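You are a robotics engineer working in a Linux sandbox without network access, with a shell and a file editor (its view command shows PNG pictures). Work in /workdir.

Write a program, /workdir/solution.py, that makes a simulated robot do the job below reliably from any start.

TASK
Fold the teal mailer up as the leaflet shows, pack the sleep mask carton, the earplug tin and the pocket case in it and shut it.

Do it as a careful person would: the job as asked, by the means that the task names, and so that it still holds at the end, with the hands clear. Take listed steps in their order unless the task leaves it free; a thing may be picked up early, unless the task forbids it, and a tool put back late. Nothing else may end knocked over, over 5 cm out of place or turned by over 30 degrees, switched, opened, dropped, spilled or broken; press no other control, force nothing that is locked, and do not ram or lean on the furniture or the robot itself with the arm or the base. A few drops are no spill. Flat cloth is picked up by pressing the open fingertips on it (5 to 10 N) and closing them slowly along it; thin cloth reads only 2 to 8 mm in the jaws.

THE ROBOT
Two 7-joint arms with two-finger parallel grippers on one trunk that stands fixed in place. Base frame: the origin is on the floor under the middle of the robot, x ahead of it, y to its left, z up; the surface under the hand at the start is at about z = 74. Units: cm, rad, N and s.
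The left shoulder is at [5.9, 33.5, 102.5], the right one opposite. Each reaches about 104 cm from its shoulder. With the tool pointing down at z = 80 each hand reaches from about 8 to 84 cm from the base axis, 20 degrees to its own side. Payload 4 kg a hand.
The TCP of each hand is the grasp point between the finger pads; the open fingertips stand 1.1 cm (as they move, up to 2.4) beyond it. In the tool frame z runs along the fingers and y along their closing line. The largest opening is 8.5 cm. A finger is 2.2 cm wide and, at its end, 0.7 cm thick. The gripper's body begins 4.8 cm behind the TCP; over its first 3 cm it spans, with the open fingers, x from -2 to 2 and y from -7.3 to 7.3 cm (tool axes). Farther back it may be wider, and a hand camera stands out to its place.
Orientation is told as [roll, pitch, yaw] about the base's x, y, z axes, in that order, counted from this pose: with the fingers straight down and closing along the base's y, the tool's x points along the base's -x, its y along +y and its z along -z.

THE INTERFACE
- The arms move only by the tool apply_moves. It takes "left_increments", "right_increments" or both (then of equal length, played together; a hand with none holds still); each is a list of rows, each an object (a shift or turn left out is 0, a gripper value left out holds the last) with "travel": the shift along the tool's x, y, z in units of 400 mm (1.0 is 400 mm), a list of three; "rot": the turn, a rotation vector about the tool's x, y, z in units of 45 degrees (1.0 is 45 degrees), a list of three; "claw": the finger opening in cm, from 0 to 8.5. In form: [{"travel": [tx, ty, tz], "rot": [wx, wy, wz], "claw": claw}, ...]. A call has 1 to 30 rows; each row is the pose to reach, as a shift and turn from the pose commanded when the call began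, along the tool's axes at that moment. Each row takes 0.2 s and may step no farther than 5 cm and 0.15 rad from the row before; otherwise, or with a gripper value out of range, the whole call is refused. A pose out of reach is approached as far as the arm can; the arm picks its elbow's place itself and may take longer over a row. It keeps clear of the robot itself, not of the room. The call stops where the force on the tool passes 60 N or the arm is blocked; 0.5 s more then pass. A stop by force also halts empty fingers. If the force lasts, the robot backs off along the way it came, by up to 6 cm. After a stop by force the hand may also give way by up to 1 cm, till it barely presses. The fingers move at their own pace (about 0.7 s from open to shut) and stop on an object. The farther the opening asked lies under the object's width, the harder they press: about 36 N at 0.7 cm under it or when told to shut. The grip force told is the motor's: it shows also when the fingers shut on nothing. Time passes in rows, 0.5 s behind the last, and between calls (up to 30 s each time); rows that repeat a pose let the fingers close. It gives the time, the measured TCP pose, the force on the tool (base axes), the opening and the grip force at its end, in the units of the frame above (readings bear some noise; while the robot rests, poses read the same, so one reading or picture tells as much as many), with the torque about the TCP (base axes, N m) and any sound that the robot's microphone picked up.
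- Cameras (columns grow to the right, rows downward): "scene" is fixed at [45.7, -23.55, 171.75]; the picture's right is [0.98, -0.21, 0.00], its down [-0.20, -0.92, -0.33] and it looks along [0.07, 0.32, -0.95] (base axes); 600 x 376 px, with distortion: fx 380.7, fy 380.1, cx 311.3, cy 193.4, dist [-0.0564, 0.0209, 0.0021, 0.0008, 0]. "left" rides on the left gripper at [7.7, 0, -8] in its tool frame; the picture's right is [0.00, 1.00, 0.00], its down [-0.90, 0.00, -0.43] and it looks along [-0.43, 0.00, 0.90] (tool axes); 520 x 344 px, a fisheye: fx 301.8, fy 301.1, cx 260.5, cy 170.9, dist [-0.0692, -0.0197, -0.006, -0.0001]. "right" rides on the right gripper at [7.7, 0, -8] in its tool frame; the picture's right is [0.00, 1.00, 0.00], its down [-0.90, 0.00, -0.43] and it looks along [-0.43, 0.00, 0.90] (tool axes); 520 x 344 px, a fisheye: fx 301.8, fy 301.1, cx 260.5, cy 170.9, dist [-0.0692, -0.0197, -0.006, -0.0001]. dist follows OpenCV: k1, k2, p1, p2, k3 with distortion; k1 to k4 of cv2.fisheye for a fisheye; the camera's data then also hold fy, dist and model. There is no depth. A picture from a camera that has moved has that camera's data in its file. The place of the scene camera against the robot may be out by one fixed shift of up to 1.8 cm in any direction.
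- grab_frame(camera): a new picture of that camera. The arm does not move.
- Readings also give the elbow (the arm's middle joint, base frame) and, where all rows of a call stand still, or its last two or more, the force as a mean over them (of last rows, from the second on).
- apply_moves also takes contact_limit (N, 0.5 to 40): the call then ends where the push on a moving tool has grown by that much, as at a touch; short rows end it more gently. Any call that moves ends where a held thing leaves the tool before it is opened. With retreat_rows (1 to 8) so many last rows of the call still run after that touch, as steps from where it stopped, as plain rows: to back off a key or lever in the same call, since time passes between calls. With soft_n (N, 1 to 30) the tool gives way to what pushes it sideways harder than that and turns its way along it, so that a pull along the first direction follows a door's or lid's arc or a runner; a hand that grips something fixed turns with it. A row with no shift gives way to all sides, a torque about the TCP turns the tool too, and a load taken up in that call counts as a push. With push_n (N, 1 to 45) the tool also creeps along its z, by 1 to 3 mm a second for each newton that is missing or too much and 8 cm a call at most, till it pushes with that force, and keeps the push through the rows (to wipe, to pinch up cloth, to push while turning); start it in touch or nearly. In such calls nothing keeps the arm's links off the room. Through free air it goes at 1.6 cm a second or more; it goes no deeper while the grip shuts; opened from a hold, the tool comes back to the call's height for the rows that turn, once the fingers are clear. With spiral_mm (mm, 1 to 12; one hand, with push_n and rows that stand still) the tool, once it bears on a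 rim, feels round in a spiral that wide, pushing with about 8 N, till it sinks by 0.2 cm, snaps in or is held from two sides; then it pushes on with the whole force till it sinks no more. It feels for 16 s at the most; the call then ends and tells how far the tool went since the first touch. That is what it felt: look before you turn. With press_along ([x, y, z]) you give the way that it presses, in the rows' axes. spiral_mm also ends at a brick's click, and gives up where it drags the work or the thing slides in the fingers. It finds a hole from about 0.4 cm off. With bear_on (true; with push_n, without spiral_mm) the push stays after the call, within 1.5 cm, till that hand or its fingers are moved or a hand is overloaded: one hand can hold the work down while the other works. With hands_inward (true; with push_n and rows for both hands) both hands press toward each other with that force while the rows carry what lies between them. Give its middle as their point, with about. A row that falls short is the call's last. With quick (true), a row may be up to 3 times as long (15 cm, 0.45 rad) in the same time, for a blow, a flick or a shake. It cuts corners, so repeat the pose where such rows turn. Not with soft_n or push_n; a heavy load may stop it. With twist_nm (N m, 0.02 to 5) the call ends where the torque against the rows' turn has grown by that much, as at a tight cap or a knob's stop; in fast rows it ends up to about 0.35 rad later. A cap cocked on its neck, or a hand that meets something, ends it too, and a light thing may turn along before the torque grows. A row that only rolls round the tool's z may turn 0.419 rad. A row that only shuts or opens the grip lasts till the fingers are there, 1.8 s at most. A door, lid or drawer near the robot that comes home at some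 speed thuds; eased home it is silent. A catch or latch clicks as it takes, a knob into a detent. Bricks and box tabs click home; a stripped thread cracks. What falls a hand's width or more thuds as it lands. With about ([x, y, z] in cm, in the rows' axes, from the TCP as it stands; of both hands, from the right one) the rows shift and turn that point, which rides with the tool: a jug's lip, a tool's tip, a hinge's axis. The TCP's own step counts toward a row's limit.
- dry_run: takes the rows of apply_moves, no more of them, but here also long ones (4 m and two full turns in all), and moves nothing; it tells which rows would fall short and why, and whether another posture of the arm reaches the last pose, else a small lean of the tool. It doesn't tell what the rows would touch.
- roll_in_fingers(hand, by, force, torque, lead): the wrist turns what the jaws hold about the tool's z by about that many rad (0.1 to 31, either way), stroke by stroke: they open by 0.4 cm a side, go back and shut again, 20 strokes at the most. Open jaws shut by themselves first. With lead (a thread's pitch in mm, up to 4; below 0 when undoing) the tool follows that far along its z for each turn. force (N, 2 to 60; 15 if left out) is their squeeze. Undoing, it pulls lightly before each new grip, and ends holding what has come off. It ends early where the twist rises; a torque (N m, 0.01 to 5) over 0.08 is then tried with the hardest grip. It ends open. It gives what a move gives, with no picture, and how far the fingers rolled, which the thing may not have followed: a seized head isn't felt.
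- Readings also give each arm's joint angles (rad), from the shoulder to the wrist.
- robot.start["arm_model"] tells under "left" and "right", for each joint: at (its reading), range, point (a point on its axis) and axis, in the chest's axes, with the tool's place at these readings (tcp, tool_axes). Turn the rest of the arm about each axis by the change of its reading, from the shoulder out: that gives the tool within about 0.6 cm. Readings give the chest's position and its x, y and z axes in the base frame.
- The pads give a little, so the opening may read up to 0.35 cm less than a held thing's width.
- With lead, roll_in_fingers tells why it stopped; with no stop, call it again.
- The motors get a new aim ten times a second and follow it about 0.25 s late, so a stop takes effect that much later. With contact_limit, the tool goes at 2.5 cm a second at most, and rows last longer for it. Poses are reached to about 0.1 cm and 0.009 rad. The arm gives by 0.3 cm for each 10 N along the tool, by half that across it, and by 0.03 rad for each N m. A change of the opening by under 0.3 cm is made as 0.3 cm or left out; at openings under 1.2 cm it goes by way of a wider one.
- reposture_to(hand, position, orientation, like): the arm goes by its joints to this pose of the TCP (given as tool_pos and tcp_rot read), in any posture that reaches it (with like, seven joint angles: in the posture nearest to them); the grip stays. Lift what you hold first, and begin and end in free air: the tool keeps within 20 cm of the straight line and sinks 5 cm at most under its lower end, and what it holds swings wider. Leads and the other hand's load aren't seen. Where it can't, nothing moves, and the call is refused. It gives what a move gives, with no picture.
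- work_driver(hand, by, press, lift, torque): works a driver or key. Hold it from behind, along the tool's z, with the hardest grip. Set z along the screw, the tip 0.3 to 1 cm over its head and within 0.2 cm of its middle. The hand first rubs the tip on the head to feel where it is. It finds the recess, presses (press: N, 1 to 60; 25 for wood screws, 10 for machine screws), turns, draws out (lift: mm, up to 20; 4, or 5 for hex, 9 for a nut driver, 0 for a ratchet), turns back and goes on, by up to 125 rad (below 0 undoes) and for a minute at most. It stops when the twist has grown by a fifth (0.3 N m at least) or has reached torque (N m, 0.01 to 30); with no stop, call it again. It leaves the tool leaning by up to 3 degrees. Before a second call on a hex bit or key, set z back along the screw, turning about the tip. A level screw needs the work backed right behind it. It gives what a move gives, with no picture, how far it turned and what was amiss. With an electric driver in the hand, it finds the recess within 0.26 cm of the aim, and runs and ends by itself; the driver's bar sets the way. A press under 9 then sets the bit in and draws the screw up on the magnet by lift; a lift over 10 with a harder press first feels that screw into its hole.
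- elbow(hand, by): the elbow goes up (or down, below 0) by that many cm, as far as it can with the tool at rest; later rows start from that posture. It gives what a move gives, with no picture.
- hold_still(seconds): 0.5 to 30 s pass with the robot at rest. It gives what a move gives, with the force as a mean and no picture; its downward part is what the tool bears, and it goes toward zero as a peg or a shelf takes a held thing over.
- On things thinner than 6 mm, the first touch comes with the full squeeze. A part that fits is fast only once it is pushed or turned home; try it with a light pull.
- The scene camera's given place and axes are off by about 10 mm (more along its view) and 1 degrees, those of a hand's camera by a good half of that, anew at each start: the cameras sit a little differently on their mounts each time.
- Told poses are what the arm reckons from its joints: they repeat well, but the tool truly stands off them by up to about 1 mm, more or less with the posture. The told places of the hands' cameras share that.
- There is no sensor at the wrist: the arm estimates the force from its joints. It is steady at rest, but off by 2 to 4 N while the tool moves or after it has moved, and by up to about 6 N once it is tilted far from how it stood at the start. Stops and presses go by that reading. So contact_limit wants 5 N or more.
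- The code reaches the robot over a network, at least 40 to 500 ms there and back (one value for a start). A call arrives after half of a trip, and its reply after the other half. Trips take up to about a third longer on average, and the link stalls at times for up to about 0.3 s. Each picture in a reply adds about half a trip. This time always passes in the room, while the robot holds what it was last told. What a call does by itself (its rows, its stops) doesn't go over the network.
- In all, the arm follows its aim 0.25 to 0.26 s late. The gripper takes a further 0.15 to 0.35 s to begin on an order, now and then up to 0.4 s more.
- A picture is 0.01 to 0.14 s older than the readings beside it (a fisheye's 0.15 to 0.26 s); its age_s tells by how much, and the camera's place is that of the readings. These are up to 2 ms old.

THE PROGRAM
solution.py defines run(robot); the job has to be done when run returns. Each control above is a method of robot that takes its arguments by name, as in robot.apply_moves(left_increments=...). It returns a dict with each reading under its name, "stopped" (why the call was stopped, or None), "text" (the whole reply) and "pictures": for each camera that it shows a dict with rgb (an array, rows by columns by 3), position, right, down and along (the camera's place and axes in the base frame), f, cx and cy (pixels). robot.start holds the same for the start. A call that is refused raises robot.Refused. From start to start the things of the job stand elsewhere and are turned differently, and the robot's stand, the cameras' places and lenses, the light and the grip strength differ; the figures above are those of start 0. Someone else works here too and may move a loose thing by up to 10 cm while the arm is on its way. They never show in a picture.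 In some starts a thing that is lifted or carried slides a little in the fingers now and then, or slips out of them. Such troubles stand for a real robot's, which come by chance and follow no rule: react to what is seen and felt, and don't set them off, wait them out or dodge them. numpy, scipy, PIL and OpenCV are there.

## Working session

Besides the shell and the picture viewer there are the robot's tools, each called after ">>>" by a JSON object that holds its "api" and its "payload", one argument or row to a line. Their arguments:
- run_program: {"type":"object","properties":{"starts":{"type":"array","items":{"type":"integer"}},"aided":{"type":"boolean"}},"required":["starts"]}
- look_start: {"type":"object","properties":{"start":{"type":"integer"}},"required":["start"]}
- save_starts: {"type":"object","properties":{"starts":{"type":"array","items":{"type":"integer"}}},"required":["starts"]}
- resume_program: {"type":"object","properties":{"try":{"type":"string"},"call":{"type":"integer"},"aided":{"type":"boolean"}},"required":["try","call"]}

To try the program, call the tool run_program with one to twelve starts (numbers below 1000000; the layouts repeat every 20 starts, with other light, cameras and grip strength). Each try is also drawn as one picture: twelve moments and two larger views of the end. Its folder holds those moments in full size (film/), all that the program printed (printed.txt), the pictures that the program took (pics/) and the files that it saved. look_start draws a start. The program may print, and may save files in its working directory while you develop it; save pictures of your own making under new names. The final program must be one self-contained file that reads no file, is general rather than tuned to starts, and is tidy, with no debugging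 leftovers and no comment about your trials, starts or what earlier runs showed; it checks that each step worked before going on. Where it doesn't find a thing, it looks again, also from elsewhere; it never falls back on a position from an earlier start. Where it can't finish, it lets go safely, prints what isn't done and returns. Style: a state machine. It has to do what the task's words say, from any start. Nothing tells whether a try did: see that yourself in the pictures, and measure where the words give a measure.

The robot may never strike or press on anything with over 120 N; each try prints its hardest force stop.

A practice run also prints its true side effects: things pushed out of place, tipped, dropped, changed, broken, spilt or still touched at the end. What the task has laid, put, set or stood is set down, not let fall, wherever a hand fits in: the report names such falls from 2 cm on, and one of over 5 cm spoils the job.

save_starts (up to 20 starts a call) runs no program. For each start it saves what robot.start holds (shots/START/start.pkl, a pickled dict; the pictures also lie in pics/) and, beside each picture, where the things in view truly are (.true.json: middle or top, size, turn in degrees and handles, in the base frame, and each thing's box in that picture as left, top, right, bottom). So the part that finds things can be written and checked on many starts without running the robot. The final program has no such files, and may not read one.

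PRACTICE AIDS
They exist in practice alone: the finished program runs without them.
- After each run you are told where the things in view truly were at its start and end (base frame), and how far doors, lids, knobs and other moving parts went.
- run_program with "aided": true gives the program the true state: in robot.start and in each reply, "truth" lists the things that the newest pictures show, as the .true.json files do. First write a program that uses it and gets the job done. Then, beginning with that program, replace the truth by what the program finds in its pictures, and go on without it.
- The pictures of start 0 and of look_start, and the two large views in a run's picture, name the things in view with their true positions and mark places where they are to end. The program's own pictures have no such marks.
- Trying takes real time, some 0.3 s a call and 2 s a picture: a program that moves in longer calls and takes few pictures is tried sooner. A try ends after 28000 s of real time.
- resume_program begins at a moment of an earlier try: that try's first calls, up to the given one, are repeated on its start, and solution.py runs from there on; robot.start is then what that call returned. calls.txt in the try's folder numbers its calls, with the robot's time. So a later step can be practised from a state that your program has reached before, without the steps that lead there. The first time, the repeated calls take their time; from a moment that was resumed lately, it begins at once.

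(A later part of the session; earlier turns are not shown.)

>>> {"api": "run_program", "payload": {
  "starts": [0,1,2,3,4,5,8,9],
  "aided": true
}}

```text
start 0: the program ran to its end; ended at 419 s after 194 calls; force stops 0; side effects: order box left back ear is still touched; order box right side is still touched; order box right inner is still touched; picture: runs/072_start0/film.png
truly, at the start (base frame, cm): teal mailer middle [48.2, 17.0, 74.1], turned -74.0 degrees; sleep mask carton middle [53.4, -15.0, 75.3], turned 28.0 degrees; teal mailer inside top [48.6, 17.1, 74.3], turned -74.0 degrees; earplug tin middle [56.7, -21.7, 75.3], turned 16.0 degrees; pocket case middle [60.1, -27.8, 75.3], turned 32.0 degrees; teal mailer back wall middle [56.7, 19.4, 74.1], turned to -0.0 degrees (shut 90.0, open 0.0); teal mailer left outer wall middle [45.0, 28.6, 74.1], turned to -0.0 degrees (shut 90.0, open 0.0); teal mailer left back ear middle [53.6, 29.9, 74.1], turned to 0.0 degrees (shut 90.0, open 0.0); teal mailer front wall middle [39.7, 14.7, 74.1], turned to 0.0 degrees (shut 90.0, open 0.0); teal mailer left wall top middle [44.0, 32.0, 74.1], turned to 0.0 degrees (shut 90.0, open 0.0); teal mailer left front ear middle [36.9, 25.3, 74.1], turned to -0.0 degrees (shut 90.0, open 0.0); teal mailer lid middle [65.0, 21.7, 74.1], turned to -0.0 degrees (shut 90.0, open 0.0); teal mailer right back ear middle [59.5, 8.8, 74.1], turned to 0.0 degrees (shut 90.0, open 0.0); teal mailer right outer wall middle [51.4, 5.5, 74.1], turned to -0.0 degrees (shut 90.0, open 0.0); teal mailer left lid wing middle [62.3, 31.4, 74.1], turned to 0.0 degrees (shut 90.0, open 0.0); teal mailer left inner wall middle [43.1, 35.3, 74.1], turned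 to 0.0 degrees (shut 90.0, open 0.0)
truly, at the end (base frame, cm): teal mailer middle [46.8, 14.0, 74.2], turned -90.0 degrees; sleep mask carton middle [53.4, -15.0, 75.3], turned 28.0 degrees; teal mailer inside top [47.2, 14.0, 74.3], turned -90.0 degrees; earplug tin middle [56.7, -21.7, 75.3], turned 16.0 degrees; pocket case middle [60.1, -27.8, 75.3], turned 32.0 degrees; teal mailer right outer wall middle [46.9, 5.2, 77.4], turned to 90.0 degrees (shut 90.0, open 0.0); teal mailer right inner wall middle [46.9, 5.9, 77.7], turned to 111.1 degrees (shut 90.0, open 0.0); teal mailer left back ear middle [49.9, 22.6, 77.1], turned to 89.7 degrees (shut 90.0, open 0.0); teal mailer right back ear middle [49.9, 5.6, 77.2], turned to 89.6 degrees (shut 90.0, open 0.0); teal mailer right front ear middle [43.7, 5.5, 77.3], turned to 89.6 degrees (shut 90.0, open 0.0); teal mailer right wall top middle [46.9, 5.6, 80.7], turned to 69.0 degrees (shut 90.0, open 0.0); teal mailer left front ear middle [43.7, 22.8, 77.2], turned to 84.0 degrees (shut 90.0, open 0.0); teal mailer left outer wall middle [46.8, 26.0, 74.4], turned to 4.1 degrees (shut 90.0, open 0.0); teal mailer left lid wing middle [52.4, 24.1, 86.0], turned to 0.1 degrees (shut 90.0, open 0.0); teal mailer left wall top middle [46.8, 29.5, 74.6], turned to 0.5 degrees (shut 90.0, open 0.0); teal mailer back wall middle [52.4, 14.1, 77.4], turned to 91.3 degrees (shut 90.0, open 0.0)
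truly, parts that move: teal mailer back wall turns from 90 (shut) to 0 (open) degrees: -0 at the start, -0 to 147.9 on the way, 91.3 at the end; teal mailer left outer wall turns from 90 (shut) to 0 (open) degrees: -0 at the start, -0 to 17.2 on the way, 4.1 at the end; teal mailer left back ear turns from 90 (shut) to 0 (open) degrees: 0 at the start, -21.7 to 151.1 on the way, 89.7 at the end; teal mailer front wall turns from 90 (shut) to 0 (open) degrees: 0 at the start, 0 to 155.1 on the way, 90 at the end; teal mailer left wall top turns from 90 (shut) to 0 (open) degrees: 0 at the start, -0.4 to 0.6 on the way, 0.5 at the end; teal mailer left front ear turns from 90 (shut) to 0 (open) degrees: -0 at the start, -59.1 to 166.4 on the way, 84 at the end; teal mailer lid turns from 90 (shut) to 0 (open) degrees: -0 at the start, -0 to 1.8 on the way, 0.4 at the end; teal mailer right back ear turns from 90 (shut) to 0 (open) degrees: 0 at the start, -21.7 to 151.6 on the way, 89.6 at the end

start 1: the program ran to its end; ended at 446 s after 202 calls; force stops 0; side effects: order box left back ear is still touched; order box right side is still touched; order box right inner is still touched; picture: runs/072_start1/film.png
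truly, at the start (base frame, cm): teal mailer middle [38.6, 24.8, 74.1], turned -46.0 degrees; sleep mask carton middle [42.6, -20.5, 75.3], turned -130.0 degrees; teal mailer inside top [38.9, 25.0, 74.3], turned -46.0 degrees; earplug tin middle [37.0, -15.5, 75.3], turned -142.0 degrees; pocket case middle [31.6, -11.1, 75.3], turned -126.0 degrees; teal mailer right back ear middle [52.4, 22.8, 74.1], turned to 0.0 degrees (shut 90.0, open 0.0); teal mailer back wall middle [44.9, 30.9, 74.1], turned to -0.0 degrees (shut 90.0, open 0.0); teal mailer right outer wall middle [46.9, 16.1, 74.1], turned to -0.0 degrees (shut 90.0, open 0.0); teal mailer right wall top middle [49.3, 13.6, 74.1], turned to 0.0 degrees (shut 90.0, open 0.0); teal mailer right lid wing middle [58.1, 29.6, 74.1], turned to 0.0 degrees (shut 90.0, open 0.0); teal mailer lid middle [51.1, 36.8, 74.1], turned to -0.0 degrees (shut 90.0, open 0.0); teal mailer right inner wall middle [51.7, 11.1, 74.1], turned to 0.0 degrees (shut 90.0, open 0.0); teal mailer right front ear middle [39.9, 10.8, 74.1], turned to -0.0 degrees (shut 90.0, open 0.0); teal mailer front wall middle [32.2, 18.7, 74.1], turned to 0.0 degrees (shut 90.0, open 0.0); teal mailer left back ear middle [37.2, 38.7, 74.1], turned to 0.0 degrees (shut 90.0, open 0.0); order tray middle [37.4, -15.8, 74.5], turned -132.0 degrees
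truly, at the end (base frame, cm): teal mailer middle [44.8, 14.7, 74.2], turned -90.0 degrees; sleep mask carton middle [42.6, -20.5, 75.3], turned -130.0 degrees; teal mailer inside top [45.2, 14.7, 74.3], turned -90.0 degrees; earplug tin middle [37.0, -15.5, 75.3], turned -142.0 degrees; pocket case middle [31.6, -11.1, 75.3], turned -126.0 degrees; teal mailer right outer wall middle [44.8, 5.9, 77.3], turned to 90.0 degrees (shut 90.0, open 0.0); teal mailer right inner wall middle [44.8, 6.5, 77.6], turned to 110.9 degrees (shut 90.0, open 0.0); teal mailer left back ear middle [47.8, 23.2, 77.1], turned to 89.5 degrees (shut 90.0, open 0.0); teal mailer right back ear middle [47.9, 6.2, 77.1], turned to 89.6 degrees (shut 90.0, open 0.0); teal mailer right front ear middle [41.7, 6.2, 77.2], turned to 89.6 degrees (shut 90.0, open 0.0); teal mailer right wall top middle [44.8, 6.2, 80.6], turned to 69.1 degrees (shut 90.0, open 0.0); teal mailer left front ear middle [41.6, 23.4, 77.2], turned to 85.5 degrees (shut 90.0, open 0.0); teal mailer left outer wall middle [44.7, 26.7, 74.4], turned to 4.4 degrees (shut 90.0, open 0.0); teal mailer left lid wing middle [50.3, 24.8, 86.0], turned to 0.1 degrees (shut 90.0, open 0.0); teal mailer left wall top middle [44.7, 30.2, 74.7], turned to 0.6 degrees (shut 90.0, open 0.0); teal mailer back wall middle [50.4, 14.7, 77.3], turned to 91.3 degrees (shut 90.0, open 0.0)
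truly, parts that move: teal mailer right back ear turns from 90 (shut) to 0 (open) degrees: 0 at the start, -21.4 to 150.3 on the way, 89.6 at the end; teal mailer back wall turns from 90 (shut) to 0 (open) degrees: -0 at the start, -0 to 147.8 on the way, 91.3 at the end; teal mailer right outer wall turns from 90 (shut) to 0 (open) degrees: -0 at the start, -0 to 90.4 on the way, 90 at the end; teal mailer right wall top turns from 90 (shut) to 0 (open) degrees: 0 at the start, 0 to 70.5 on the way, 69.1 at the end; teal mailer right lid wing turns from 90 (shut) to 0 (open) degrees: 0 at the start, -3.2 to 9.2 on the way, -1.4 at the end; teal mailer lid turns from 90 (shut) to 0 (open) degrees: -0 at the start, -0 to 2.6 on the way, 0.4 at the end; teal mailer right inner wall turns from 90 (shut) to 0 (open) degrees: 0 at the start, 0 to 111.2 on the way, 110.9 at the end; teal mailer right front ear turns from 90 (shut) to 0 (open) degrees: -0 at the start, -64 to 164.2 on the way, 89.6 at the end

start 2: the program ran to its end; ended at 182 s after 82 calls; force stops 1, the hardest at 64 N; side effects: order box is still touched; order box right dust is still touched; order box right back ear is still touched; picture: runs/072_start2/film.png
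truly, at the start (base frame, cm): teal mailer middle [36.8, 25.8, 74.1], turned -103.0 degrees; sleep mask carton middle [59.2, -20.6, 75.3], turned -166.0 degrees; teal mailer inside top [37.2, 25.7, 74.3], turned -103.0 degrees; earplug tin middle [57.6, -13.2, 75.3], turned -178.0 degrees; pocket case middle [55.7, -6.5, 75.3], turned -162.0 degrees; teal mailer lid middle [53.8, 21.8, 74.1], turned to -0.0 degrees (shut 90.0, open 0.0); teal mailer left lid wing middle [56.1, 31.5, 74.1], turned to 0.0 degrees (shut 90.0, open 0.0); teal mailer back wall middle [45.4, 23.8, 74.1], turned to -0.0 degrees (shut 90.0, open 0.0); teal mailer tuck flap middle [61.8, 19.9, 74.1], turned to -0.0 degrees (shut 90.0, open 0.0); teal mailer left back ear middle [47.7, 34.5, 74.1], turned to 0.0 degrees (shut 90.0, open 0.0); teal mailer right lid wing middle [51.5, 12.0, 74.1], turned to 0.0 degrees (shut 90.0, open 0.0); teal mailer right back ear middle [42.7, 13.1, 74.1], turned to 0.0 degrees (shut 90.0, open 0.0); teal mailer left outer wall middle [39.5, 37.5, 74.1], turned to -0.0 degrees (shut 90.0, open 0.0); teal mailer left wall top middle [40.3, 40.8, 74.1], turned to 0.0 degrees (shut 90.0, open 0.0); teal mailer right outer wall middle [34.0, 14.1, 74.1], turned to -0.0 degrees (shut 90.0, open 0.0); teal mailer left inner wall middle [41.1, 44.2, 74.1], turned to 0.0 degrees (shut 90.0, open 0.0)
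truly, at the end (base frame, cm): teal mailer middle [36.5, 14.4, 74.9], turned -89.0 degrees; sleep mask carton middle [58.9, -20.0, 75.3], turned -166.0 degrees; teal mailer inside top [36.8, 14.4, 75.1], turned -89.0 degrees; earplug tin middle [57.4, -12.6, 75.3], turned -178.0 degrees; teal mailer right lid wing middle [52.1, 4.6, 82.2], turned to 9.5 degrees (shut 90.0, open 0.0); teal mailer front wall middle [30.3, 14.3, 77.2], turned to 88.2 degrees (shut 90.0, open 0.0); teal mailer right back ear middle [44.4, 3.6, 77.8], turned to 16.2 degrees (shut 90.0, open 0.0); teal mailer lid middle [52.1, 14.6, 81.8], turned to 1.6 degrees (shut 90.0, open 0.0); teal mailer back wall middle [44.8, 14.5, 77.3], turned to 23.2 degrees (shut 90.0, open 0.0); teal mailer left outer wall middle [36.3, 26.4, 75.0], turned to 1.2 degrees (shut 90.0, open 0.0); teal mailer left front ear middle [28.8, 24.8, 76.9], turned to -35.9 degrees (shut 90.0, open 0.0); teal mailer right front ear middle [29.0, 3.8, 76.9], turned to -37.0 degrees (shut 90.0, open 0.0); teal mailer right outer wall middle [36.6, 2.4, 74.9], turned to 0.5 degrees (shut 90.0, open 0.0); teal mailer tuck flap middle [59.1, 14.7, 86.3], turned to 0.0 degrees (shut 90.0, open 0.0); teal mailer left back ear middle [44.5, 25.5, 77.2], turned to 0.2 degrees (shut 90.0, open 0.0); teal mailer left wall top middle [36.2, 29.9, 75.0], turned to 0.1 degrees (shut 90.0, open 0.0)
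truly, parts that move: teal mailer lid turns from 90 (shut) to 0 (open) degrees: -0 at the start, -0 to 1.6 on the way, 1.6 at the end; teal mailer left lid wing turns from 90 (shut) to 0 (open) degrees: 0 at the start, 0 to 0.1 on the way, 0.1 at the end; teal mailer back wall turns from 90 (shut) to 0 (open) degrees: -0 at the start, -0.2 to 23.2 on the way, 23.2 at the end; teal mailer tuck flap turns from 90 (shut) to 0 (open) degrees: -0 at the start, -0 to -0 on the way, 0 at the end; teal mailer left back ear turns from 90 (shut) to 0 (open) degrees: 0 at the start, 0 to 0.2 on the way, 0.2 at the end; teal mailer right lid wing turns from 90 (shut) to 0 (open) degrees: 0 at the start, 0 to 9.5 on the way, 9.5 at the end; teal mailer right back ear turns from 90 (shut) to 0 (open) degrees: 0 at the start, -0.2 to 16.2 on the way, 16.2 at the end; teal mailer left outer wall turns from 90 (shut) to 0 (open) degrees: -0 at the start, -0 to 1.7 on the way, 1.2 at the end

start 3: the program ran to its end; ended at 488 s after 202 calls; force stops 0; side effects: order box left back ear is still touched; order box right side is still touched; order box right inner is still touched; picture: runs/072_start3/film.png
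truly, at the start (base frame, cm): teal mailer middle [54.5, 20.7, 74.1], turned -71.0 degrees; sleep mask carton middle [59.0, -23.8, 75.3], turned 173.0 degrees; teal mailer inside top [54.9, 20.9, 74.3], turned -71.0 degrees; earplug tin middle [60.2, -16.4, 75.3], turned 161.0 degrees; pocket case middle [60.9, -9.4, 75.3], turned 177.0 degrees; teal mailer front wall middle [46.2, 17.9, 74.1], turned to 0.0 degrees (shut 90.0, open 0.0); teal mailer left front ear middle [42.7, 28.3, 74.1], turned to -0.0 degrees (shut 90.0, open 0.0); order tray middle [60.1, -16.9, 74.5], turned 171.0 degrees; teal mailer left outer wall middle [50.6, 32.1, 74.1], turned to -0.0 degrees (shut 90.0, open 0.0); teal mailer right front ear middle [49.9, 7.5, 74.1], turned to -0.0 degrees (shut 90.0, open 0.0); teal mailer left wall top middle [49.4, 35.4, 74.1], turned to 0.0 degrees (shut 90.0, open 0.0); teal mailer left inner wall middle [48.3, 38.6, 74.1], turned to 0.0 degrees (shut 90.0, open 0.0); teal mailer right outer wall middle [58.4, 9.4, 74.1], turned to -0.0 degrees (shut 90.0, open 0.0); teal mailer right inner wall middle [60.7, 2.9, 74.1], turned to 0.0 degrees (shut 90.0, open 0.0); teal mailer back wall middle [62.8, 23.6, 74.1], turned to -0.0 degrees (shut 90.0, open 0.0); teal mailer left back ear middle [59.1, 34.0, 74.1], turned to 0.0 degrees (shut 90.0, open 0.0)
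truly, at the end (base frame, cm): teal mailer middle [46.9, 13.9, 74.3], turned -90.0 degrees; sleep mask carton middle [59.0, -24.2, 75.3], turned 175.0 degrees; teal mailer inside top [47.3, 13.9, 74.4], turned -90.0 degrees; earplug tin middle [60.2, -15.4, 75.3], turned 159.0 degrees; pocket case middle [59.3, -8.4, 75.3], turned -175.0 degrees; teal mailer right outer wall middle [47.0, 5.1, 77.5], turned to 90.0 degrees (shut 90.0, open 0.0); teal mailer right inner wall middle [47.0, 5.8, 77.8], turned to 111.4 degrees (shut 90.0, open 0.0); teal mailer left back ear middle [49.9, 22.5, 77.1], turned to 88.9 degrees (shut 90.0, open 0.0); teal mailer right front ear middle [43.8, 5.4, 77.4], turned to 89.6 degrees (shut 90.0, open 0.0); teal mailer right back ear middle [50.0, 5.5, 77.3], turned to 89.6 degrees (shut 90.0, open 0.0); teal mailer right wall top middle [47.0, 5.5, 80.8], turned to 68.6 degrees (shut 90.0, open 0.0); teal mailer left front ear middle [43.7, 22.6, 77.2], turned to 86.1 degrees (shut 90.0, open 0.0); teal mailer left outer wall middle [46.8, 25.9, 74.4], turned to 4.8 degrees (shut 90.0, open 0.0); teal mailer left lid wing middle [52.3, 24.1, 86.0], turned to 0.1 degrees (shut 90.0, open 0.0); teal mailer left wall top middle [46.8, 29.4, 74.6], turned to 0.2 degrees (shut 90.0, open 0.0); teal mailer back wall middle [52.5, 14.0, 77.4], turned to 91.3 degrees (shut 90.0, open 0.0)
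truly, parts that move: teal mailer front wall turns from 90 (shut) to 0 (open) degrees: 0 at the start, -0.2 to 156.9 on the way, 89.9 at the end; teal mailer left front ear turns from 90 (shut) to 0 (open) degrees: -0 at the start, -65.2 to 168.4 on the way, 86.1 at the end; teal mailer left outer wall turns from 90 (shut) to 0 (open) degrees: -0 at the start, -0 to 17.7 on the way, 4.8 at the end; teal mailer right front ear turns from 90 (shut) to 0 (open) degrees: -0 at the start, -65.2 to 166.8 on the way, 89.6 at the end; teal mailer left wall top turns from 90 (shut) to 0 (open) degrees: 0 at the start, -0.5 to 0.3 on the way, 0.2 at the end; teal mailer left inner wall turns from 90 (shut) to 0 (open) degrees: 0 at the start, 0 to 0.5 on the way, 0.5 at the end; teal mailer right outer wall turns from 90 (shut) to 0 (open) degrees: -0 at the start, -0 to 90.4 on the way, 90 at the end; teal mailer right inner wall turns from 90 (shut) to 0 (open) degrees: 0 at the start, 0 to 111.4 on the way, 111.4 at the end

start 4: the program ran to its end; ended at 88 s after 46 calls; force stops 0; side effects: none; picture: runs/072_start4/film.png
truly, at the start (base frame, cm): teal mailer middle [36.3, 22.9, 74.1], turned -107.0 degrees; sleep mask carton middle [57.2, -28.3, 75.3], turned -152.0 degrees; teal mailer inside top [36.7, 22.8, 74.3], turned -107.0 degrees; earplug tin middle [53.9, -21.6, 75.3], turned -164.0 degrees; pocket case middle [50.5, -15.4, 75.3], turned -148.0 degrees; teal mailer lid middle [53.0, 17.8, 74.1], turned to -0.0 degrees (shut 90.0, open 0.0); order tray middle [54.2, -22.0, 74.5], turned -154.0 degrees; teal mailer back wall middle [44.8, 20.3, 74.1], turned to -0.0 degrees (shut 90.0, open 0.0); teal mailer right lid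 wing middle [50.2, 8.2, 74.1], turned to 0.0 degrees (shut 90.0, open 0.0); teal mailer tuck flap middle [60.9, 15.4, 74.1], turned to -0.0 degrees (shut 90.0, open 0.0); teal mailer left lid wing middle [56.0, 27.4, 74.1], turned to 0.0 degrees (shut 90.0, open 0.0); teal mailer right back ear middle [41.4, 9.8, 74.1], turned to 0.0 degrees (shut 90.0, open 0.0); teal mailer left back ear middle [47.8, 30.9, 74.1], turned to 0.0 degrees (shut 90.0, open 0.0); teal mailer right outer wall middle [32.9, 11.4, 74.1], turned to -0.0 degrees (shut 90.0, open 0.0); teal mailer left outer wall middle [39.8, 34.4, 74.1], turned to -0.0 degrees (shut 90.0, open 0.0); teal mailer right wall top middle [31.8, 8.1, 74.1], turned to 0.0 degrees (shut 90.0, open 0.0)
truly, at the end (base frame, cm): teal mailer middle [35.9, 16.3, 74.2], turned -96.0 degrees; sleep mask carton middle [57.2, -28.3, 75.3], turned -152.0 degrees; teal mailer inside top [36.3, 16.3, 74.3], turned -96.0 degrees; earplug tin middle [53.9, -21.6, 75.3], turned -164.0 degrees; pocket case middle [50.5, -15.4, 75.3], turned -148.0 degrees; teal mailer right back ear middle [43.4, 4.4, 74.2], turned to 0.0 degrees (shut 90.0, open 0.0); teal mailer left front ear middle [28.5, 28.1, 74.2], turned to 0.0 degrees (shut 90.0, open 0.0); teal mailer right outer wall middle [34.7, 4.4, 74.2], turned to -0.0 degrees (shut 90.0, open 0.0); teal mailer left outer wall middle [37.2, 28.2, 74.2], turned to 0.0 degrees (shut 90.0, open 0.0); teal mailer right lid wing middle [52.3, 4.5, 74.2], turned to 0.0 degrees (shut 90.0, open 0.0); teal mailer right wall top middle [34.3, 0.9, 74.1], turned to 0.0 degrees (shut 90.0, open 0.0); teal mailer back wall middle [44.7, 15.4, 74.2], turned to -0.0 degrees (shut 90.0,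 open 0.0); teal mailer front wall middle [27.2, 17.2, 74.2], turned to 0.0 degrees (shut 90.0, open 0.0); teal mailer right inner wall middle [33.9, -2.5, 74.2], turned to 0.0 degrees (shut 90.0, open 0.0); teal mailer left inner wall middle [37.9, 35.1, 74.2], turned to -0.0 degrees (shut 90.0, open 0.0); teal mailer lid middle [53.3, 14.5, 74.2], turned to 0.0 degrees (shut 90.0, open 0.0)
truly, parts that move: teal mailer lid turns from 90 (shut) to 0 (open) degrees: -0 at the start, -0 to -0 on the way, 0 at the end; teal mailer back wall turns from 90 (shut) to 0 (open) degrees: -0 at the start, -0 to -0 on the way, -0 at the end; teal mailer right lid wing turns from 90 (shut) to 0 (open) degrees: 0 at the start, 0 to 0 on the way, 0 at the end; teal mailer tuck flap turns from 90 (shut) to 0 (open) degrees: -0 at the start, -0 to -0 on the way, -0 at the end; teal mailer left lid wing turns from 90 (shut) to 0 (open) degrees: 0 at the start, 0 to 0 on the way, 0 at the end; teal mailer right back ear turns from 90 (shut) to 0 (open) degrees: 0 at the start, 0 to 0 on the way, 0 at the end; teal mailer left back ear turns from 90 (shut) to 0 (open) degrees: 0 at the start, 0 to 0.1 on the way, 0.1 at the end; teal mailer right outer wall turns from 90 (shut) to 0 (open) degrees: -0 at the start, -0 to -0 on the way, -0 at the end

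start 5: the program ran to its end; ended at 314 s after 126 calls; force stops 0; side effects: order box front is still touched; order box left back ear is still touched; picture: runs/072_start5/film.png
truly, at the start (base frame, cm): teal mailer middle [47.4, 19.4, 74.1], turned -17.0 degrees; sleep mask carton middle [60.4, -19.3, 75.3], turned -20.0 degrees; teal mailer inside top [47.5, 19.8, 74.3], turned -17.0 degrees; earplug tin middle [57.5, -26.3, 75.3], turned -32.0 degrees; pocket case middle [55.3, -32.9, 75.3], turned -16.0 degrees; order tray middle [57.7, -25.8, 74.5], turned -22.0 degrees; teal mailer right outer wall middle [58.9, 15.9, 74.1], turned to -0.0 degrees (shut 90.0, open 0.0); teal mailer right front ear middle [55.4, 7.9, 74.1], turned to -0.0 degrees (shut 90.0, open 0.0); teal mailer front wall middle [44.8, 11.0, 74.1], turned to 0.0 degrees (shut 90.0, open 0.0); teal mailer right wall top middle [62.2, 14.9, 74.1], turned to 0.0 degrees (shut 90.0, open 0.0); teal mailer right back ear middle [60.4, 24.5, 74.1], turned to 0.0 degrees (shut 90.0, open 0.0); teal mailer back wall middle [50.0, 27.8, 74.1], turned to -0.0 degrees (shut 90.0, open 0.0); teal mailer right inner wall middle [65.5, 13.9, 74.1], turned to 0.0 degrees (shut 90.0, open 0.0); teal mailer left outer wall middle [35.9, 22.9, 74.1], turned to -0.0 degrees (shut 90.0, open 0.0); teal mailer left front ear middle [34.3, 14.3, 74.1], turned to -0.0 degrees (shut 90.0, open 0.0); teal mailer left back ear middle [39.4, 30.9, 74.1], turned to 0.0 degrees (shut 90.0, open 0.0)
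truly, at the end (base frame, cm): teal mailer middle [45.0, 13.9, 74.2], turned -91.0 degrees; sleep mask carton middle [60.0, -16.8, 75.3], turned -22.0 degrees; teal mailer inside top [45.4, 13.9, 74.3], turned -91.0 degrees; earplug tin middle [57.6, -26.2, 75.3], turned -32.0 degrees; pocket case middle [55.3, -32.9, 75.3], turned -16.0 degrees; teal mailer left back ear middle [50.8, 20.2, 77.5], turned to 145.6 degrees (shut 90.0, open 0.0); teal mailer front wall middle [39.4, 13.9, 77.4], turned to 89.4 degrees (shut 90.0, open 0.0); teal mailer left outer wall middle [45.1, 25.9, 74.2], turned to 0.1 degrees (shut 90.0, open 0.0); teal mailer right front ear middle [38.1, 3.2, 77.3], turned to -28.6 degrees (shut 90.0, open 0.0); teal mailer back wall middle [52.1, 13.8, 77.0], turned to 64.6 degrees (shut 90.0, open 0.0); teal mailer left wall top middle [45.2, 29.3, 74.2], turned to -0.5 degrees (shut 90.0, open 0.0); teal mailer left lid wing middle [55.9, 23.8, 84.8], turned to 0.1 degrees (shut 90.0, open 0.0); teal mailer left front ear middle [38.3, 24.6, 77.3], turned to -28.6 degrees (shut 90.0, open 0.0); teal mailer right outer wall middle [44.9, 1.9, 74.2], turned to 0.1 degrees (shut 90.0, open 0.0); teal mailer left inner wall middle [45.2, 32.8, 74.2], turned to 0.5 degrees (shut 90.0, open 0.0); teal mailer lid middle [55.8, 13.8, 84.8], turned to 0.7 degrees (shut 90.0, open 0.0)
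truly, parts that move: teal mailer right outer wall turns from 90 (shut) to 0 (open) degrees: -0 at the start, -0 to 0.4 on the way, 0.1 at the end; teal mailer right front ear turns from 90 (shut) to 0 (open) degrees: -0 at the start, -64.1 to -0 on the way, -28.6 at the end; teal mailer front wall turns from 90 (shut) to 0 (open) degrees: 0 at the start, -0.2 to 156.6 on the way, 89.4 at the end; teal mailer right wall top turns from 90 (shut) to 0 (open) degrees: 0 at the start, -0.1 to 0.1 on the way, 0.1 at the end; teal mailer right back ear turns from 90 (shut) to 0 (open) degrees: 0 at the start, -24.6 to 15.2 on the way, -12.8 at the end; teal mailer back wall turns from 90 (shut) to 0 (open) degrees: -0 at the start, -0 to 149.1 on the way, 64.6 at the end; teal mailer right inner wall turns from 90 (shut) to 0 (open) degrees: 0 at the start, -0.1 to 0 on the way, -0.1 at the end; teal mailer left outer wall turns from 90 (shut) to 0 (open) degrees: -0 at the start, -0 to 2.9 on the way, 0.1 at the end

start 8: the program ran to its end; ended at 267 s after 114 calls; force stops 0; side effects: order box front is still touched; picture: runs/072_start8/film.png
truly, at the start (base frame, cm): teal mailer middle [37.2, 19.8, 74.1], turned -117.0 degrees; sleep mask carton middle [41.5, -17.2, 75.3], turned 111.0 degrees; teal mailer inside top [37.6, 19.6, 74.3], turned -117.0 degrees; earplug tin middle [48.6, -14.8, 75.3], turned 99.0 degrees; pocket case middle [55.1, -12.1, 75.3], turned 115.0 degrees; order tray middle [48.1, -14.9, 74.5], turned 109.0 degrees; teal mailer left back ear middle [49.9, 25.8, 74.1], turned to 0.0 degrees (shut 90.0, open 0.0); teal mailer left outer wall middle [42.6, 30.6, 74.1], turned to -0.0 degrees (shut 90.0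, open 0.0); teal mailer left wall top middle [44.1, 33.7, 74.1], turned to 0.0 degrees (shut 90.0, open 0.0); teal mailer left inner wall middle [45.7, 36.7, 74.1], turned to 0.0 degrees (shut 90.0, open 0.0); teal mailer back wall middle [45.1, 15.9, 74.1], turned to -0.0 degrees (shut 90.0, open 0.0); teal mailer left lid wing middle [57.3, 21.0, 74.1], turned to 0.0 degrees (shut 90.0, open 0.0); teal mailer left front ear middle [34.4, 33.5, 74.1], turned to -0.0 degrees (shut 90.0, open 0.0); teal mailer lid middle [52.8, 12.0, 74.1], turned to -0.0 degrees (shut 90.0, open 0.0); teal mailer front wall middle [29.4, 23.7, 74.1], turned to 0.0 degrees (shut 90.0, open 0.0); teal mailer right lid wing middle [48.4, 3.0, 74.1], turned to 0.0 degrees (shut 90.0, open 0.0)
truly, at the end (base frame, cm): teal mailer middle [44.9, 16.3, 74.2], turned -90.0 degrees; sleep mask carton middle [41.5, -17.2, 75.3], turned 111.0 degrees; teal mailer inside top [45.3, 16.3, 74.4], turned -90.0 degrees; earplug tin middle [47.9, -13.7, 75.3], turned 114.0 degrees; pocket case middle [55.1, -12.1, 75.3], turned 115.0 degrees; teal mailer front wall middle [39.3, 16.3, 77.4], turned to 89.2 degrees (shut 90.0, open 0.0); teal mailer right front ear middle [38.1, 5.5, 77.3], turned to -26.0 degrees (shut 90.0, open 0.0); teal mailer right outer wall middle [44.9, 4.3, 74.2], turned to 0.0 degrees (shut 90.0, open 0.0); teal mailer left front ear middle [41.8, 25.1, 77.3], turned to 82.1 degrees (shut 90.0, open 0.0); teal mailer back wall middle [51.9, 16.2, 77.0], turned to 65.3 degrees (shut 90.0, open 0.0); teal mailer right wall top middle [44.9, 0.8, 74.2], turned to 1.1 degrees (shut 90.0, open 0.0); teal mailer right back ear middle [52.2, 5.3, 76.7], turned to -9.6 degrees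 (shut 90.0, open 0.0); teal mailer right inner wall middle [44.9, -2.7, 74.3], turned to 0.1 degrees (shut 90.0, open 0.0); teal mailer left back ear middle [49.7, 25.3, 77.9], turned to 76.5 degrees (shut 90.0, open 0.0); teal mailer left outer wall middle [45.0, 28.3, 74.2], turned to 0.1 degrees (shut 90.0, open 0.0); teal mailer lid middle [55.6, 16.2, 84.8], turned to 0.6 degrees (shut 90.0, open 0.0)
truly, parts that move: teal mailer left back ear turns from 90 (shut) to 0 (open) degrees: 0 at the start, -21.7 to 151.8 on the way, 76.5 at the end; teal mailer left outer wall turns from 90 (shut) to 0 (open) degrees: -0 at the start, -0 to 2.3 on the way, 0.1 at the end; teal mailer left wall top turns from 90 (shut) to 0 (open) degrees: 0 at the start, -0.5 to 0 on the way, -0.5 at the end; teal mailer left inner wall turns from 90 (shut) to 0 (open) degrees: 0 at the start, 0 to 0.5 on the way, 0.4 at the end; teal mailer back wall turns from 90 (shut) to 0 (open) degrees: -0 at the start, -0.1 to 148.2 on the way, 65.3 at the end; teal mailer left lid wing turns from 90 (shut) to 0 (open) degrees: 0 at the start, 0 to 0.1 on the way, 0.1 at the end; teal mailer left front ear turns from 90 (shut) to 0 (open) degrees: -0 at the start, -59 to 162.6 on the way, 82.1 at the end; teal mailer lid turns from 90 (shut) to 0 (open) degrees: -0 at the start, -0.1 to 2.6 on the way, 0.6 at the end

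start 9: the program ran to its end; ended at 402 s after 195 calls; force stops 0; side effects: order box is still touched; order box left back ear is still touched; order box right side is still touched; order box right inner is still touched; picture: runs/072_start9/film.png
truly, at the start (base frame, cm): teal mailer middle [40.2, 24.1, 74.1], turned -117.0 degrees; sleep mask carton middle [48.5, -7.1, 75.3], turned -11.0 degrees; teal mailer inside top [40.6, 23.9, 74.3], turned -117.0 degrees; earplug tin middle [46.8, -14.4, 75.3], turned -23.0 degrees; pocket case middle [45.6, -21.3, 75.3], turned -7.0 degrees; order tray middle [46.9, -13.9, 74.5], turned -13.0 degrees; teal mailer left back ear middle [52.9, 30.0, 74.1], turned to 0.0 degrees (shut 90.0, open 0.0); teal mailer back wall middle [48.1, 20.1, 74.1], turned to -0.0 degrees (shut 90.0, open 0.0); teal mailer left outer wall middle [45.6, 34.8, 74.1], turned to -0.0 degrees (shut 90.0, open 0.0); teal mailer left wall top middle [47.2, 37.9, 74.1], turned to 0.0 degrees (shut 90.0, open 0.0); teal mailer left lid wing middle [60.3, 25.2, 74.1], turned to 0.0 degrees (shut 90.0, open 0.0); teal mailer left inner wall middle [48.7, 41.0, 74.1], turned to 0.0 degrees (shut 90.0, open 0.0); teal mailer lid middle [55.8, 16.3, 74.1], turned to -0.0 degrees (shut 90.0, open 0.0); teal mailer left front ear middle [37.4, 37.8, 74.1], turned to -0.0 degrees (shut 90.0, open 0.0); teal mailer front wall middle [32.4, 28.1, 74.1], turned to 0.0 degrees (shut 90.0, open 0.0); teal mailer right lid wing middle [51.3, 7.3, 74.1], turned to 0.0 degrees (shut 90.0, open 0.0)
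truly, at the end (base frame, cm): teal mailer middle [44.9, 22.4, 74.3], turned -90.0 degrees; sleep mask carton middle [48.4, -7.0, 75.3], turned -10.0 degrees; teal mailer inside top [45.3, 22.4, 74.4], turned -90.0 degrees; earplug tin middle [46.8, -14.4, 75.3], turned -23.0 degrees; pocket case middle [45.6, -21.3, 75.3], turned -7.0 degrees; teal mailer right outer wall middle [45.0, 13.6, 77.6], turned to 90.0 degrees (shut 90.0, open 0.0); teal mailer right inner wall middle [45.0, 14.2, 77.9], turned to 112.0 degrees (shut 90.0, open 0.0); teal mailer left back ear middle [47.9, 31.0, 77.1], turned to 89.1 degrees (shut 90.0, open 0.0); teal mailer right front ear middle [41.8, 13.9, 77.4], turned to 89.6 degrees (shut 90.0, open 0.0); teal mailer right back ear middle [48.0, 13.9, 77.4], turned to 89.6 degrees (shut 90.0, open 0.0); teal mailer right wall top middle [45.0, 14.0, 80.9], turned to 68.0 degrees (shut 90.0, open 0.0); teal mailer left front ear middle [41.7, 31.3, 77.2], turned to 80.1 degrees (shut 90.0, open 0.0); teal mailer left outer wall middle [44.8, 34.3, 74.3], turned to 3.8 degrees (shut 90.0, open 0.0); teal mailer left lid wing middle [50.3, 32.6, 86.0], turned to 0.1 degrees (shut 90.0, open 0.0); teal mailer left wall top middle [44.8, 37.8, 74.5], turned to 0.6 degrees (shut 90.0, open 0.0); teal mailer back wall middle [50.5, 22.4, 77.5], turned to 91.3 degrees (shut 90.0, open 0.0)
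truly, parts that move: teal mailer left back ear turns from 90 (shut) to 0 (open) degrees: 0 at the start, -20.9 to 153.3 on the way, 89.1 at the end; teal mailer back wall turns from 90 (shut) to 0 (open) degrees: -0 at the start, -0 to 147.6 on the way, 91.3 at the end; teal mailer left outer wall turns from 90 (shut) to 0 (open) degrees: -0 at the start, -0 to 16.9 on the way, 3.8 at the end; teal mailer left wall top turns from 90 (shut) to 0 (open) degrees: 0 at the start, -0.5 to 0.7 on the way, 0.6 at the end; teal mailer left lid wing turns from 90 (shut) to 0 (open) degrees: 0 at the start, 0 to 0.1 on the way, 0.1 at the end; teal mailer left inner wall turns from 90 (shut) to 0 (open) degrees: 0 at the start, 0 to 0.5 on the way, 0.5 at the end; teal mailer lid turns from 90 (shut) to 0 (open) degrees: -0 at the start, -0 to 2.2 on the way, 0.4 at the end; teal mailer left front ear turns from 90 (shut) to 0 (open) degrees: -0 at the start, -63.9 to 156.8 on the way, 80.1 at the end
```

```bash
cd /workdir; cat runs/072_start0/log.txt | cut -c1-230; for s in 1 3 9; do echo; echo "-- $s"; grep -A30 "== roll_right" runs/072_start$s/log.txt | grep -E "half|upright|o0.6|down|TROUB" | head -4| cut -c1-230; done; for s in 2 4 5 8; do echo; echo "-- $s"; tail -8 runs/072_start$s/log.txt | cut -c1-420; done
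```

```text
0 == survey t=0
22 == find_tray t=43
  edge 32.0 errors [ 0.1  0.2 -0.4 -0.1  0.1  0.2] [ 0.2  0.3 -0.3  0.   0.4  0.4]
30 == square_up t=58
  33 look [48.2 17.  15.5] err [-0.   0.  -0.5] sup 0.97 
  41 look [47.6 14.2  2. ] err [-0.1  0.   0. ] sup 0.97 
42 == raise_front_wall t=77
  46 look [47.6 14.2  1.8] err [-0.1 -0.  -0.2] sup 0.75 
  59 look [47.2 14.1  2.5] err [-0.   0.   0.5] sup 0.94 rfe -26/-33 lfe -25/-33 FR 92/93
60 == raise_back_wall t=142
  77 look [46.1 14.1 -0.4] err [-0.  -0.   0.6] sup 0.86 BA 46/45 FR 82/77
   ! 85 ['stopped in row 4 (left hand): the held thing left the tool; the commanded pose is now the measured one']
  90 look [45.7 14.2 -1.4] err [-0.  -0.   0.6] sup 0.89 LI 1/1 rbe -11/-10 lbe -12/-10
91 == fold_left_ears t=228
  97 look [47.1 13.8  0.5] err [ 0.1 -0.2  0.5] sup 0.80 BA 70/71
  104 look [47.  13.9  0.3] err [-0.  -0.1  0.3] sup 0.84 lfe 83/84 BA 65/66 lbe 83/77
  109 look [47.  13.9  0.1] err [-0.  -0.1  0.1] sup 0.90 
110 == fold_right_ears t=272
  117 look [47.  14.  -0.2] err [-0.1  0.1 -0.2] sup 0.69 BA 65/66
  124 look [47. 14.  0.] err [-0. -0.  0.] sup 0.76 rfe 82/83 BA 66/66 rbe 83/78
125 == roll_right_side t=317
  133 half |l[-5.6  3.3  3.2] F[-1.  2. -1.] o0.27 |r[ 0.  -7.4  6.3] F[ 0. -2.  5.] o5.03 [47.0, 14.0, 74.1] 0 t 0 rs60 ri34 ro90 rfe90 rbe100 lo4
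  140 pinched |l[4.2 8.6 4. ] F[-0. -1. -0.] o0.27 |r[ 0.  -7.5  6.2] F[ 0. -3.  4.] o5.00 [47.0, 14.1, 74.1] 0 t 0 lbe90 ri37
  144 upright |l[2.6 8.8 3.1] F[2. 3. 3.] o0.27 |r[-0.  -7.6  6.1] F[-1. -2.  3.] o5.00 [47.0, 14.3, 74.2] 1 t 0 rs65 ri34 rbe90 rw-3
  155 o0.95 |l[2.5 8.6 3. ] F[-1.  2.  4.] o0.27 |r[ 0.  -8.5  0.7] F[-1.  1.  2.] o0.92 [46.9, 14.1, 74.1] 0 t 0 ri111 rs69 BA91
  159 o0.6 |l[2.5 8.6 3. ] F[-1.  2.  4.] o0.27 |r[ 0.  -8.5  0.7] F[-1.  0.  0.] o0.92 [46.9, 14.1, 74.2] 0 t 0 
  163 down |l[2.5 8.6 3. ] F[-1.  2.  4.] o0.27 |r[ 0.1 -8.4  0.6] F[-4. -3. 15.] o0.92 [46.9, 14.1, 74.1] 0 t 0 
  168 o0.3 |l[2.5 8.5 3.1] F[-1. -0.  3.] o0.27 |r[ 0.1 -8.5  0.7] F[-1.  1. -2.] o0.92 [46.9, 14.0, 74.2] 0 t 0 
  172 down |l[2.5 8.6 3.1] F[-1. -0.  3.] o0.27 |r[ 0.1 -8.4  0.6] F[-4. -2. 14.] o0.92 [46.9, 14.1, 74.1] 0 t 0 
  177 o0 |l[2.5 8.5 3.1] F[-2. -0.  3.] o0.27 |r[ 0.  -8.5  0.7] F[-1.  1. -0.] o0.92 [46.9, 14.0, 74.2] 0 t 0 
  181 down |l[2.5 8.6 3.1] F[-1. -0.  3.] o0.27 |r[ 0.1 -8.4  0.6] F[-4. -4. 15.] o0.92 [46.9, 14.1, 74.1] 0 t 0 
  186 o0 |l[2.5 8.5 3. ] F[-1. -1.  3.] o0.27 |r[ 0.1 -8.5  0.7] F[ 0.  2. -0.] o0.92 [46.9, 14.0, 74.2] 0 t 0 
  190 down |l[2.5 8.6 3. ] F[-0. -1.  3.] o0.31 |r[ 0.1 -8.4  0.6] F[-3. -4. 15.] o0.92 [46.9, 14.1, 74.1] 0 t 0 
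  TROUBLE 191 the tabs do not click home ['           ~~~~~~~~~~~~~~~~~~~~^^', '    self.roll_side(RIGHT)', '  File "solution.py", line 972, in roll_side'] |l[2.5 8.5 3. ] F[-2. -1.  3.] o0.27 |r[-0.  -8.5  0.7] F[1. 2. 0.] o0.92
194 end 418.4

-- 1
  141 half |l[-5.5  3.4  3.1] F[-0.  0. -0.] o0.28 |r[-0.  -7.5  6.2] F[-0. -0.  6.] o4.99 [45.0, 14.7, 74.2] 0 t 0 rs60 ri35 ro90 rfe90 rbe99 lo5
  152 upright |l[2.6 8.7 3.1] F[ 0. -1.  6.] o0.28 |r[-0.1 -7.6  6.2] F[0. 2. 3.] o4.99 [45.0, 14.9, 74.2] 0 t 1 rs62 ri36 rbe90 rw-3
  167 o0.6 |l[2.5 8.6 3. ] F[-2. -1.  4.] o0.28 |r[-0.1 -8.5  0.8] F[-0.  3.  1.] o0.93 [44.8, 14.7, 74.2] 0 t 0 
  171 down |l[2.5 8.6 3. ] F[-1. -0.  4.] o0.28 |r[-0.  -8.5  0.8] F[-3. -0. 18.] o0.93 [44.8, 14.8, 74.1] 0 t 0 

-- 3
  141 half |l[-5.6  3.3  3.2] F[ 1.  1. -3.] o0.29 |r[-0.  -7.5  6.3] F[1. 1. 3.] o5.16 [47.0, 14.0, 74.1] 0 t 0 rs59 ri35 ro90 rfe90 rbe100 lo5
  152 upright |l[2.5 8.8 2.9] F[3. 4. 2.] o0.29 |r[-0.1 -7.6  6.2] F[0. 1. 3.] o5.08 [47.0, 14.2, 74.1] 1 t 0 rs62 ri36 rbe90 rw-3
  167 o0.6 |l[2.5 8.6 3. ] F[ 0. -2.  1.] o0.32 |r[-0.1 -8.5  0.8] F[2. 3. 0.] o0.96 [46.9, 14.0, 74.1] 1 t 0 
  171 down |l[2.5 8.6 3. ] F[ 1. -1.  0.] o0.32 |r[-0.  -8.5  0.5] F[-2. -1. 13.] o0.96 [46.9, 14.0, 74.1] 1 t 0 

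-- 9
  133 half |l[-5.6  3.3  3.1] F[-1.  3. -1.] o0.26 |r[-0.1 -7.5  6.3] F[-1.  1.  3.] o5.08 [45.1, 22.4, 74.2] 0 t 0 rs61 ri32 ro90 rfe90 rbe99 lo4
  144 upright |l[2.6 8.7 3. ] F[2. 2. 3.] o0.26 |r[-0.1 -7.6  6.2] F[0. 2. 2.] o5.05 [45.0, 22.5, 74.1] 1 t 0 rs63 ri33 rbe90 rw-3
  160 o0.6 |l[2.6 8.6 3.1] F[0. 0. 4.] o0.26 |r[-0.  -8.4  0.7] F[-0.  3. -0.] o0.96 [45.0, 22.5, 74.2] 1 t 0 
  164 down |l[2.6 8.7 3. ] F[1. 1. 2.] o0.26 |r[ 0.  -8.4  0.3] F[-1. -1. 10.] o0.96 [45.0, 22.5, 74.1] 1 t 0 

-- 2
  49 look [37.2 14.1  0.3] err [-0.1  0.1  0.3] sup 0.96 
50 == raise_front_wall t=91
  54 look [37.2 14.   0.3] err [-0.1 -0.   0.3] sup 0.75 
  67 look [36.9 14.1  0.6] err [-0.1  0.1 -0.4] sup 0.80 rfe -37/-38 lfe -42/-38 FR 111/94
68 == raise_back_wall t=155
   ! 79 ['stops so far: 1, the hardest at 64 N', 'stopped in row 4 (left hand): the force on the tool passed its limit at 64 N (the readings are from after the stop); the commanded pose is now the measured one']
  TROUBLE 79 stopped in row 4 (left hand): the force on the tool passed its limit at 64 N (the readings are from after the stop); the commanded pose is now the measured one ['                   ^^^^^^^^^^^^^^^^^^^^^^^^^^^^^^^^^^^^^^^^^^^^^^^^^^^^^^^^^^^^^^^^^', '    return self.play({side: keys}, **options)', '  File "solution.py", line 205, in play'] |l[-1.4  1.2  0.9] F[-2.  1.  5.] o0.00 |r[13.5 -5.2  4.5] F[-1. -
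82 end 181.2

-- 4
22 == find_tray t=42
  edge 22.0 errors [ 0.2  0.5  1.  -0.1 -0.3 -0.1] [-0.2  0.3 -0.6 -0.9 -0.2  0.2]
30 == square_up t=57
  33 look [ 36.2  22.9 -16.9] err [-0.1  0.   0.1] sup 0.97 
  41 look [35.9 16.4 -6.1] err [-0.   0.1 -0.1] sup 0.97 
   ! 43 ['left hand out of reach, approached as far as the arm can: row 2 (row 2: joint 1, 4 at its end (1 is at the shoulder); short by 1.1 cm and 0.0 rad)']
  TROUBLE 43 out of reach ['           ~~~~~~~~~~~~~~~~~~~~^^', '    arms.play(tips(route[:1], 1.2))', '  File "solution.py", line 205, in play'] |l[-8.4 10.7  2.3] F[0. 1. 0.] o0.00 |r[  8.5 -10.8   1.2] F[ 0. -1. -0.] o0.00
46 end 86.7

-- 5
  101 look [41.2 13.6 -0.2] err [ 0.1  0.1 -0.2] sup 0.79 BA 44/42 FR 79/78
   ! 109 ['stopped in row 4 (left hand): the held thing left the tool; the commanded pose is now the measured one']
  114 look [40.9 13.7 -1. ] err [-0.   0.1 -0. ] sup 0.76 LI 2/1 rbe -15/-13 lbe -14/-13
115 == fold_left_ears t=288
  121 look [45.1 14.1 -0. ] err [ 0.1  0.1 -0. ] sup 0.81 BA 72/72
   ! 123 ['the left upper arm leant on something, up to 42 N', 'hardest press of base, trunk or arm so far: 38 N', 'stops so far: 1', 'stopped in row 26 (left hand): the arm was blocked; the commanded pose is now the measured one']
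  TROUBLE 123 stopped in row 26 (left hand): the arm was blocked; the commanded pose is now the measured one ['                   ^^^^^^^^^^^^^^^^^^^^^^^^^^^^^^^^^^^^^^^^^^^', '    return self.play({side: keys}, **options)', '  File "solution.py", line 205, in play'] |l[4.1 5.2 2.7] F[-2.  1. -5.] o0.00 |r[-5.6 -2.5  3.2] F[-0. -2.  2.] o0.29
126 end 312.1

-- 8
  85 look [35.5 14.2 -1.9] err [-0.2 -0.1  0.1] sup 0.78 BA 46/45
   ! 93 ['stopped in row 4 (left hand): the held thing left the tool; the commanded pose is now the measured one']
  98 look [35.2 14.3 -3.3] err [-0.1 -0.1 -0.3] sup 0.88 LI 1/1 rbe -12/-10 lbe -10/-10
99 == fold_left_ears t=233
  105 look [44.8 16.1 -0.4] err [-0.2 -0.2 -0.4] sup 0.77 BA 70/72
   ! 111 ['the left upper arm leant on something, up to 30 N', 'stops so far: 1', 'stopped in row 5 (left hand): the arm was blocked; the commanded pose is now the measured one']
  TROUBLE 111 stopped in row 5 (left hand): the arm was blocked; the commanded pose is now the measured one ['    arms.play({side: arms.way_home(side)[:1] + [view(side, self.frame.world(target), 35 * side, 34, -10, 30 * side)]', '               for side in sides})', '  File "solution.py", line 205, in play'] |l[-3.4 14.6 20.8] F[-1. -0.  4.] o0.00 |r[-5.8 -2.5  3.2] F[-1.  2.  1.] o0.29
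114 end 267.0
```

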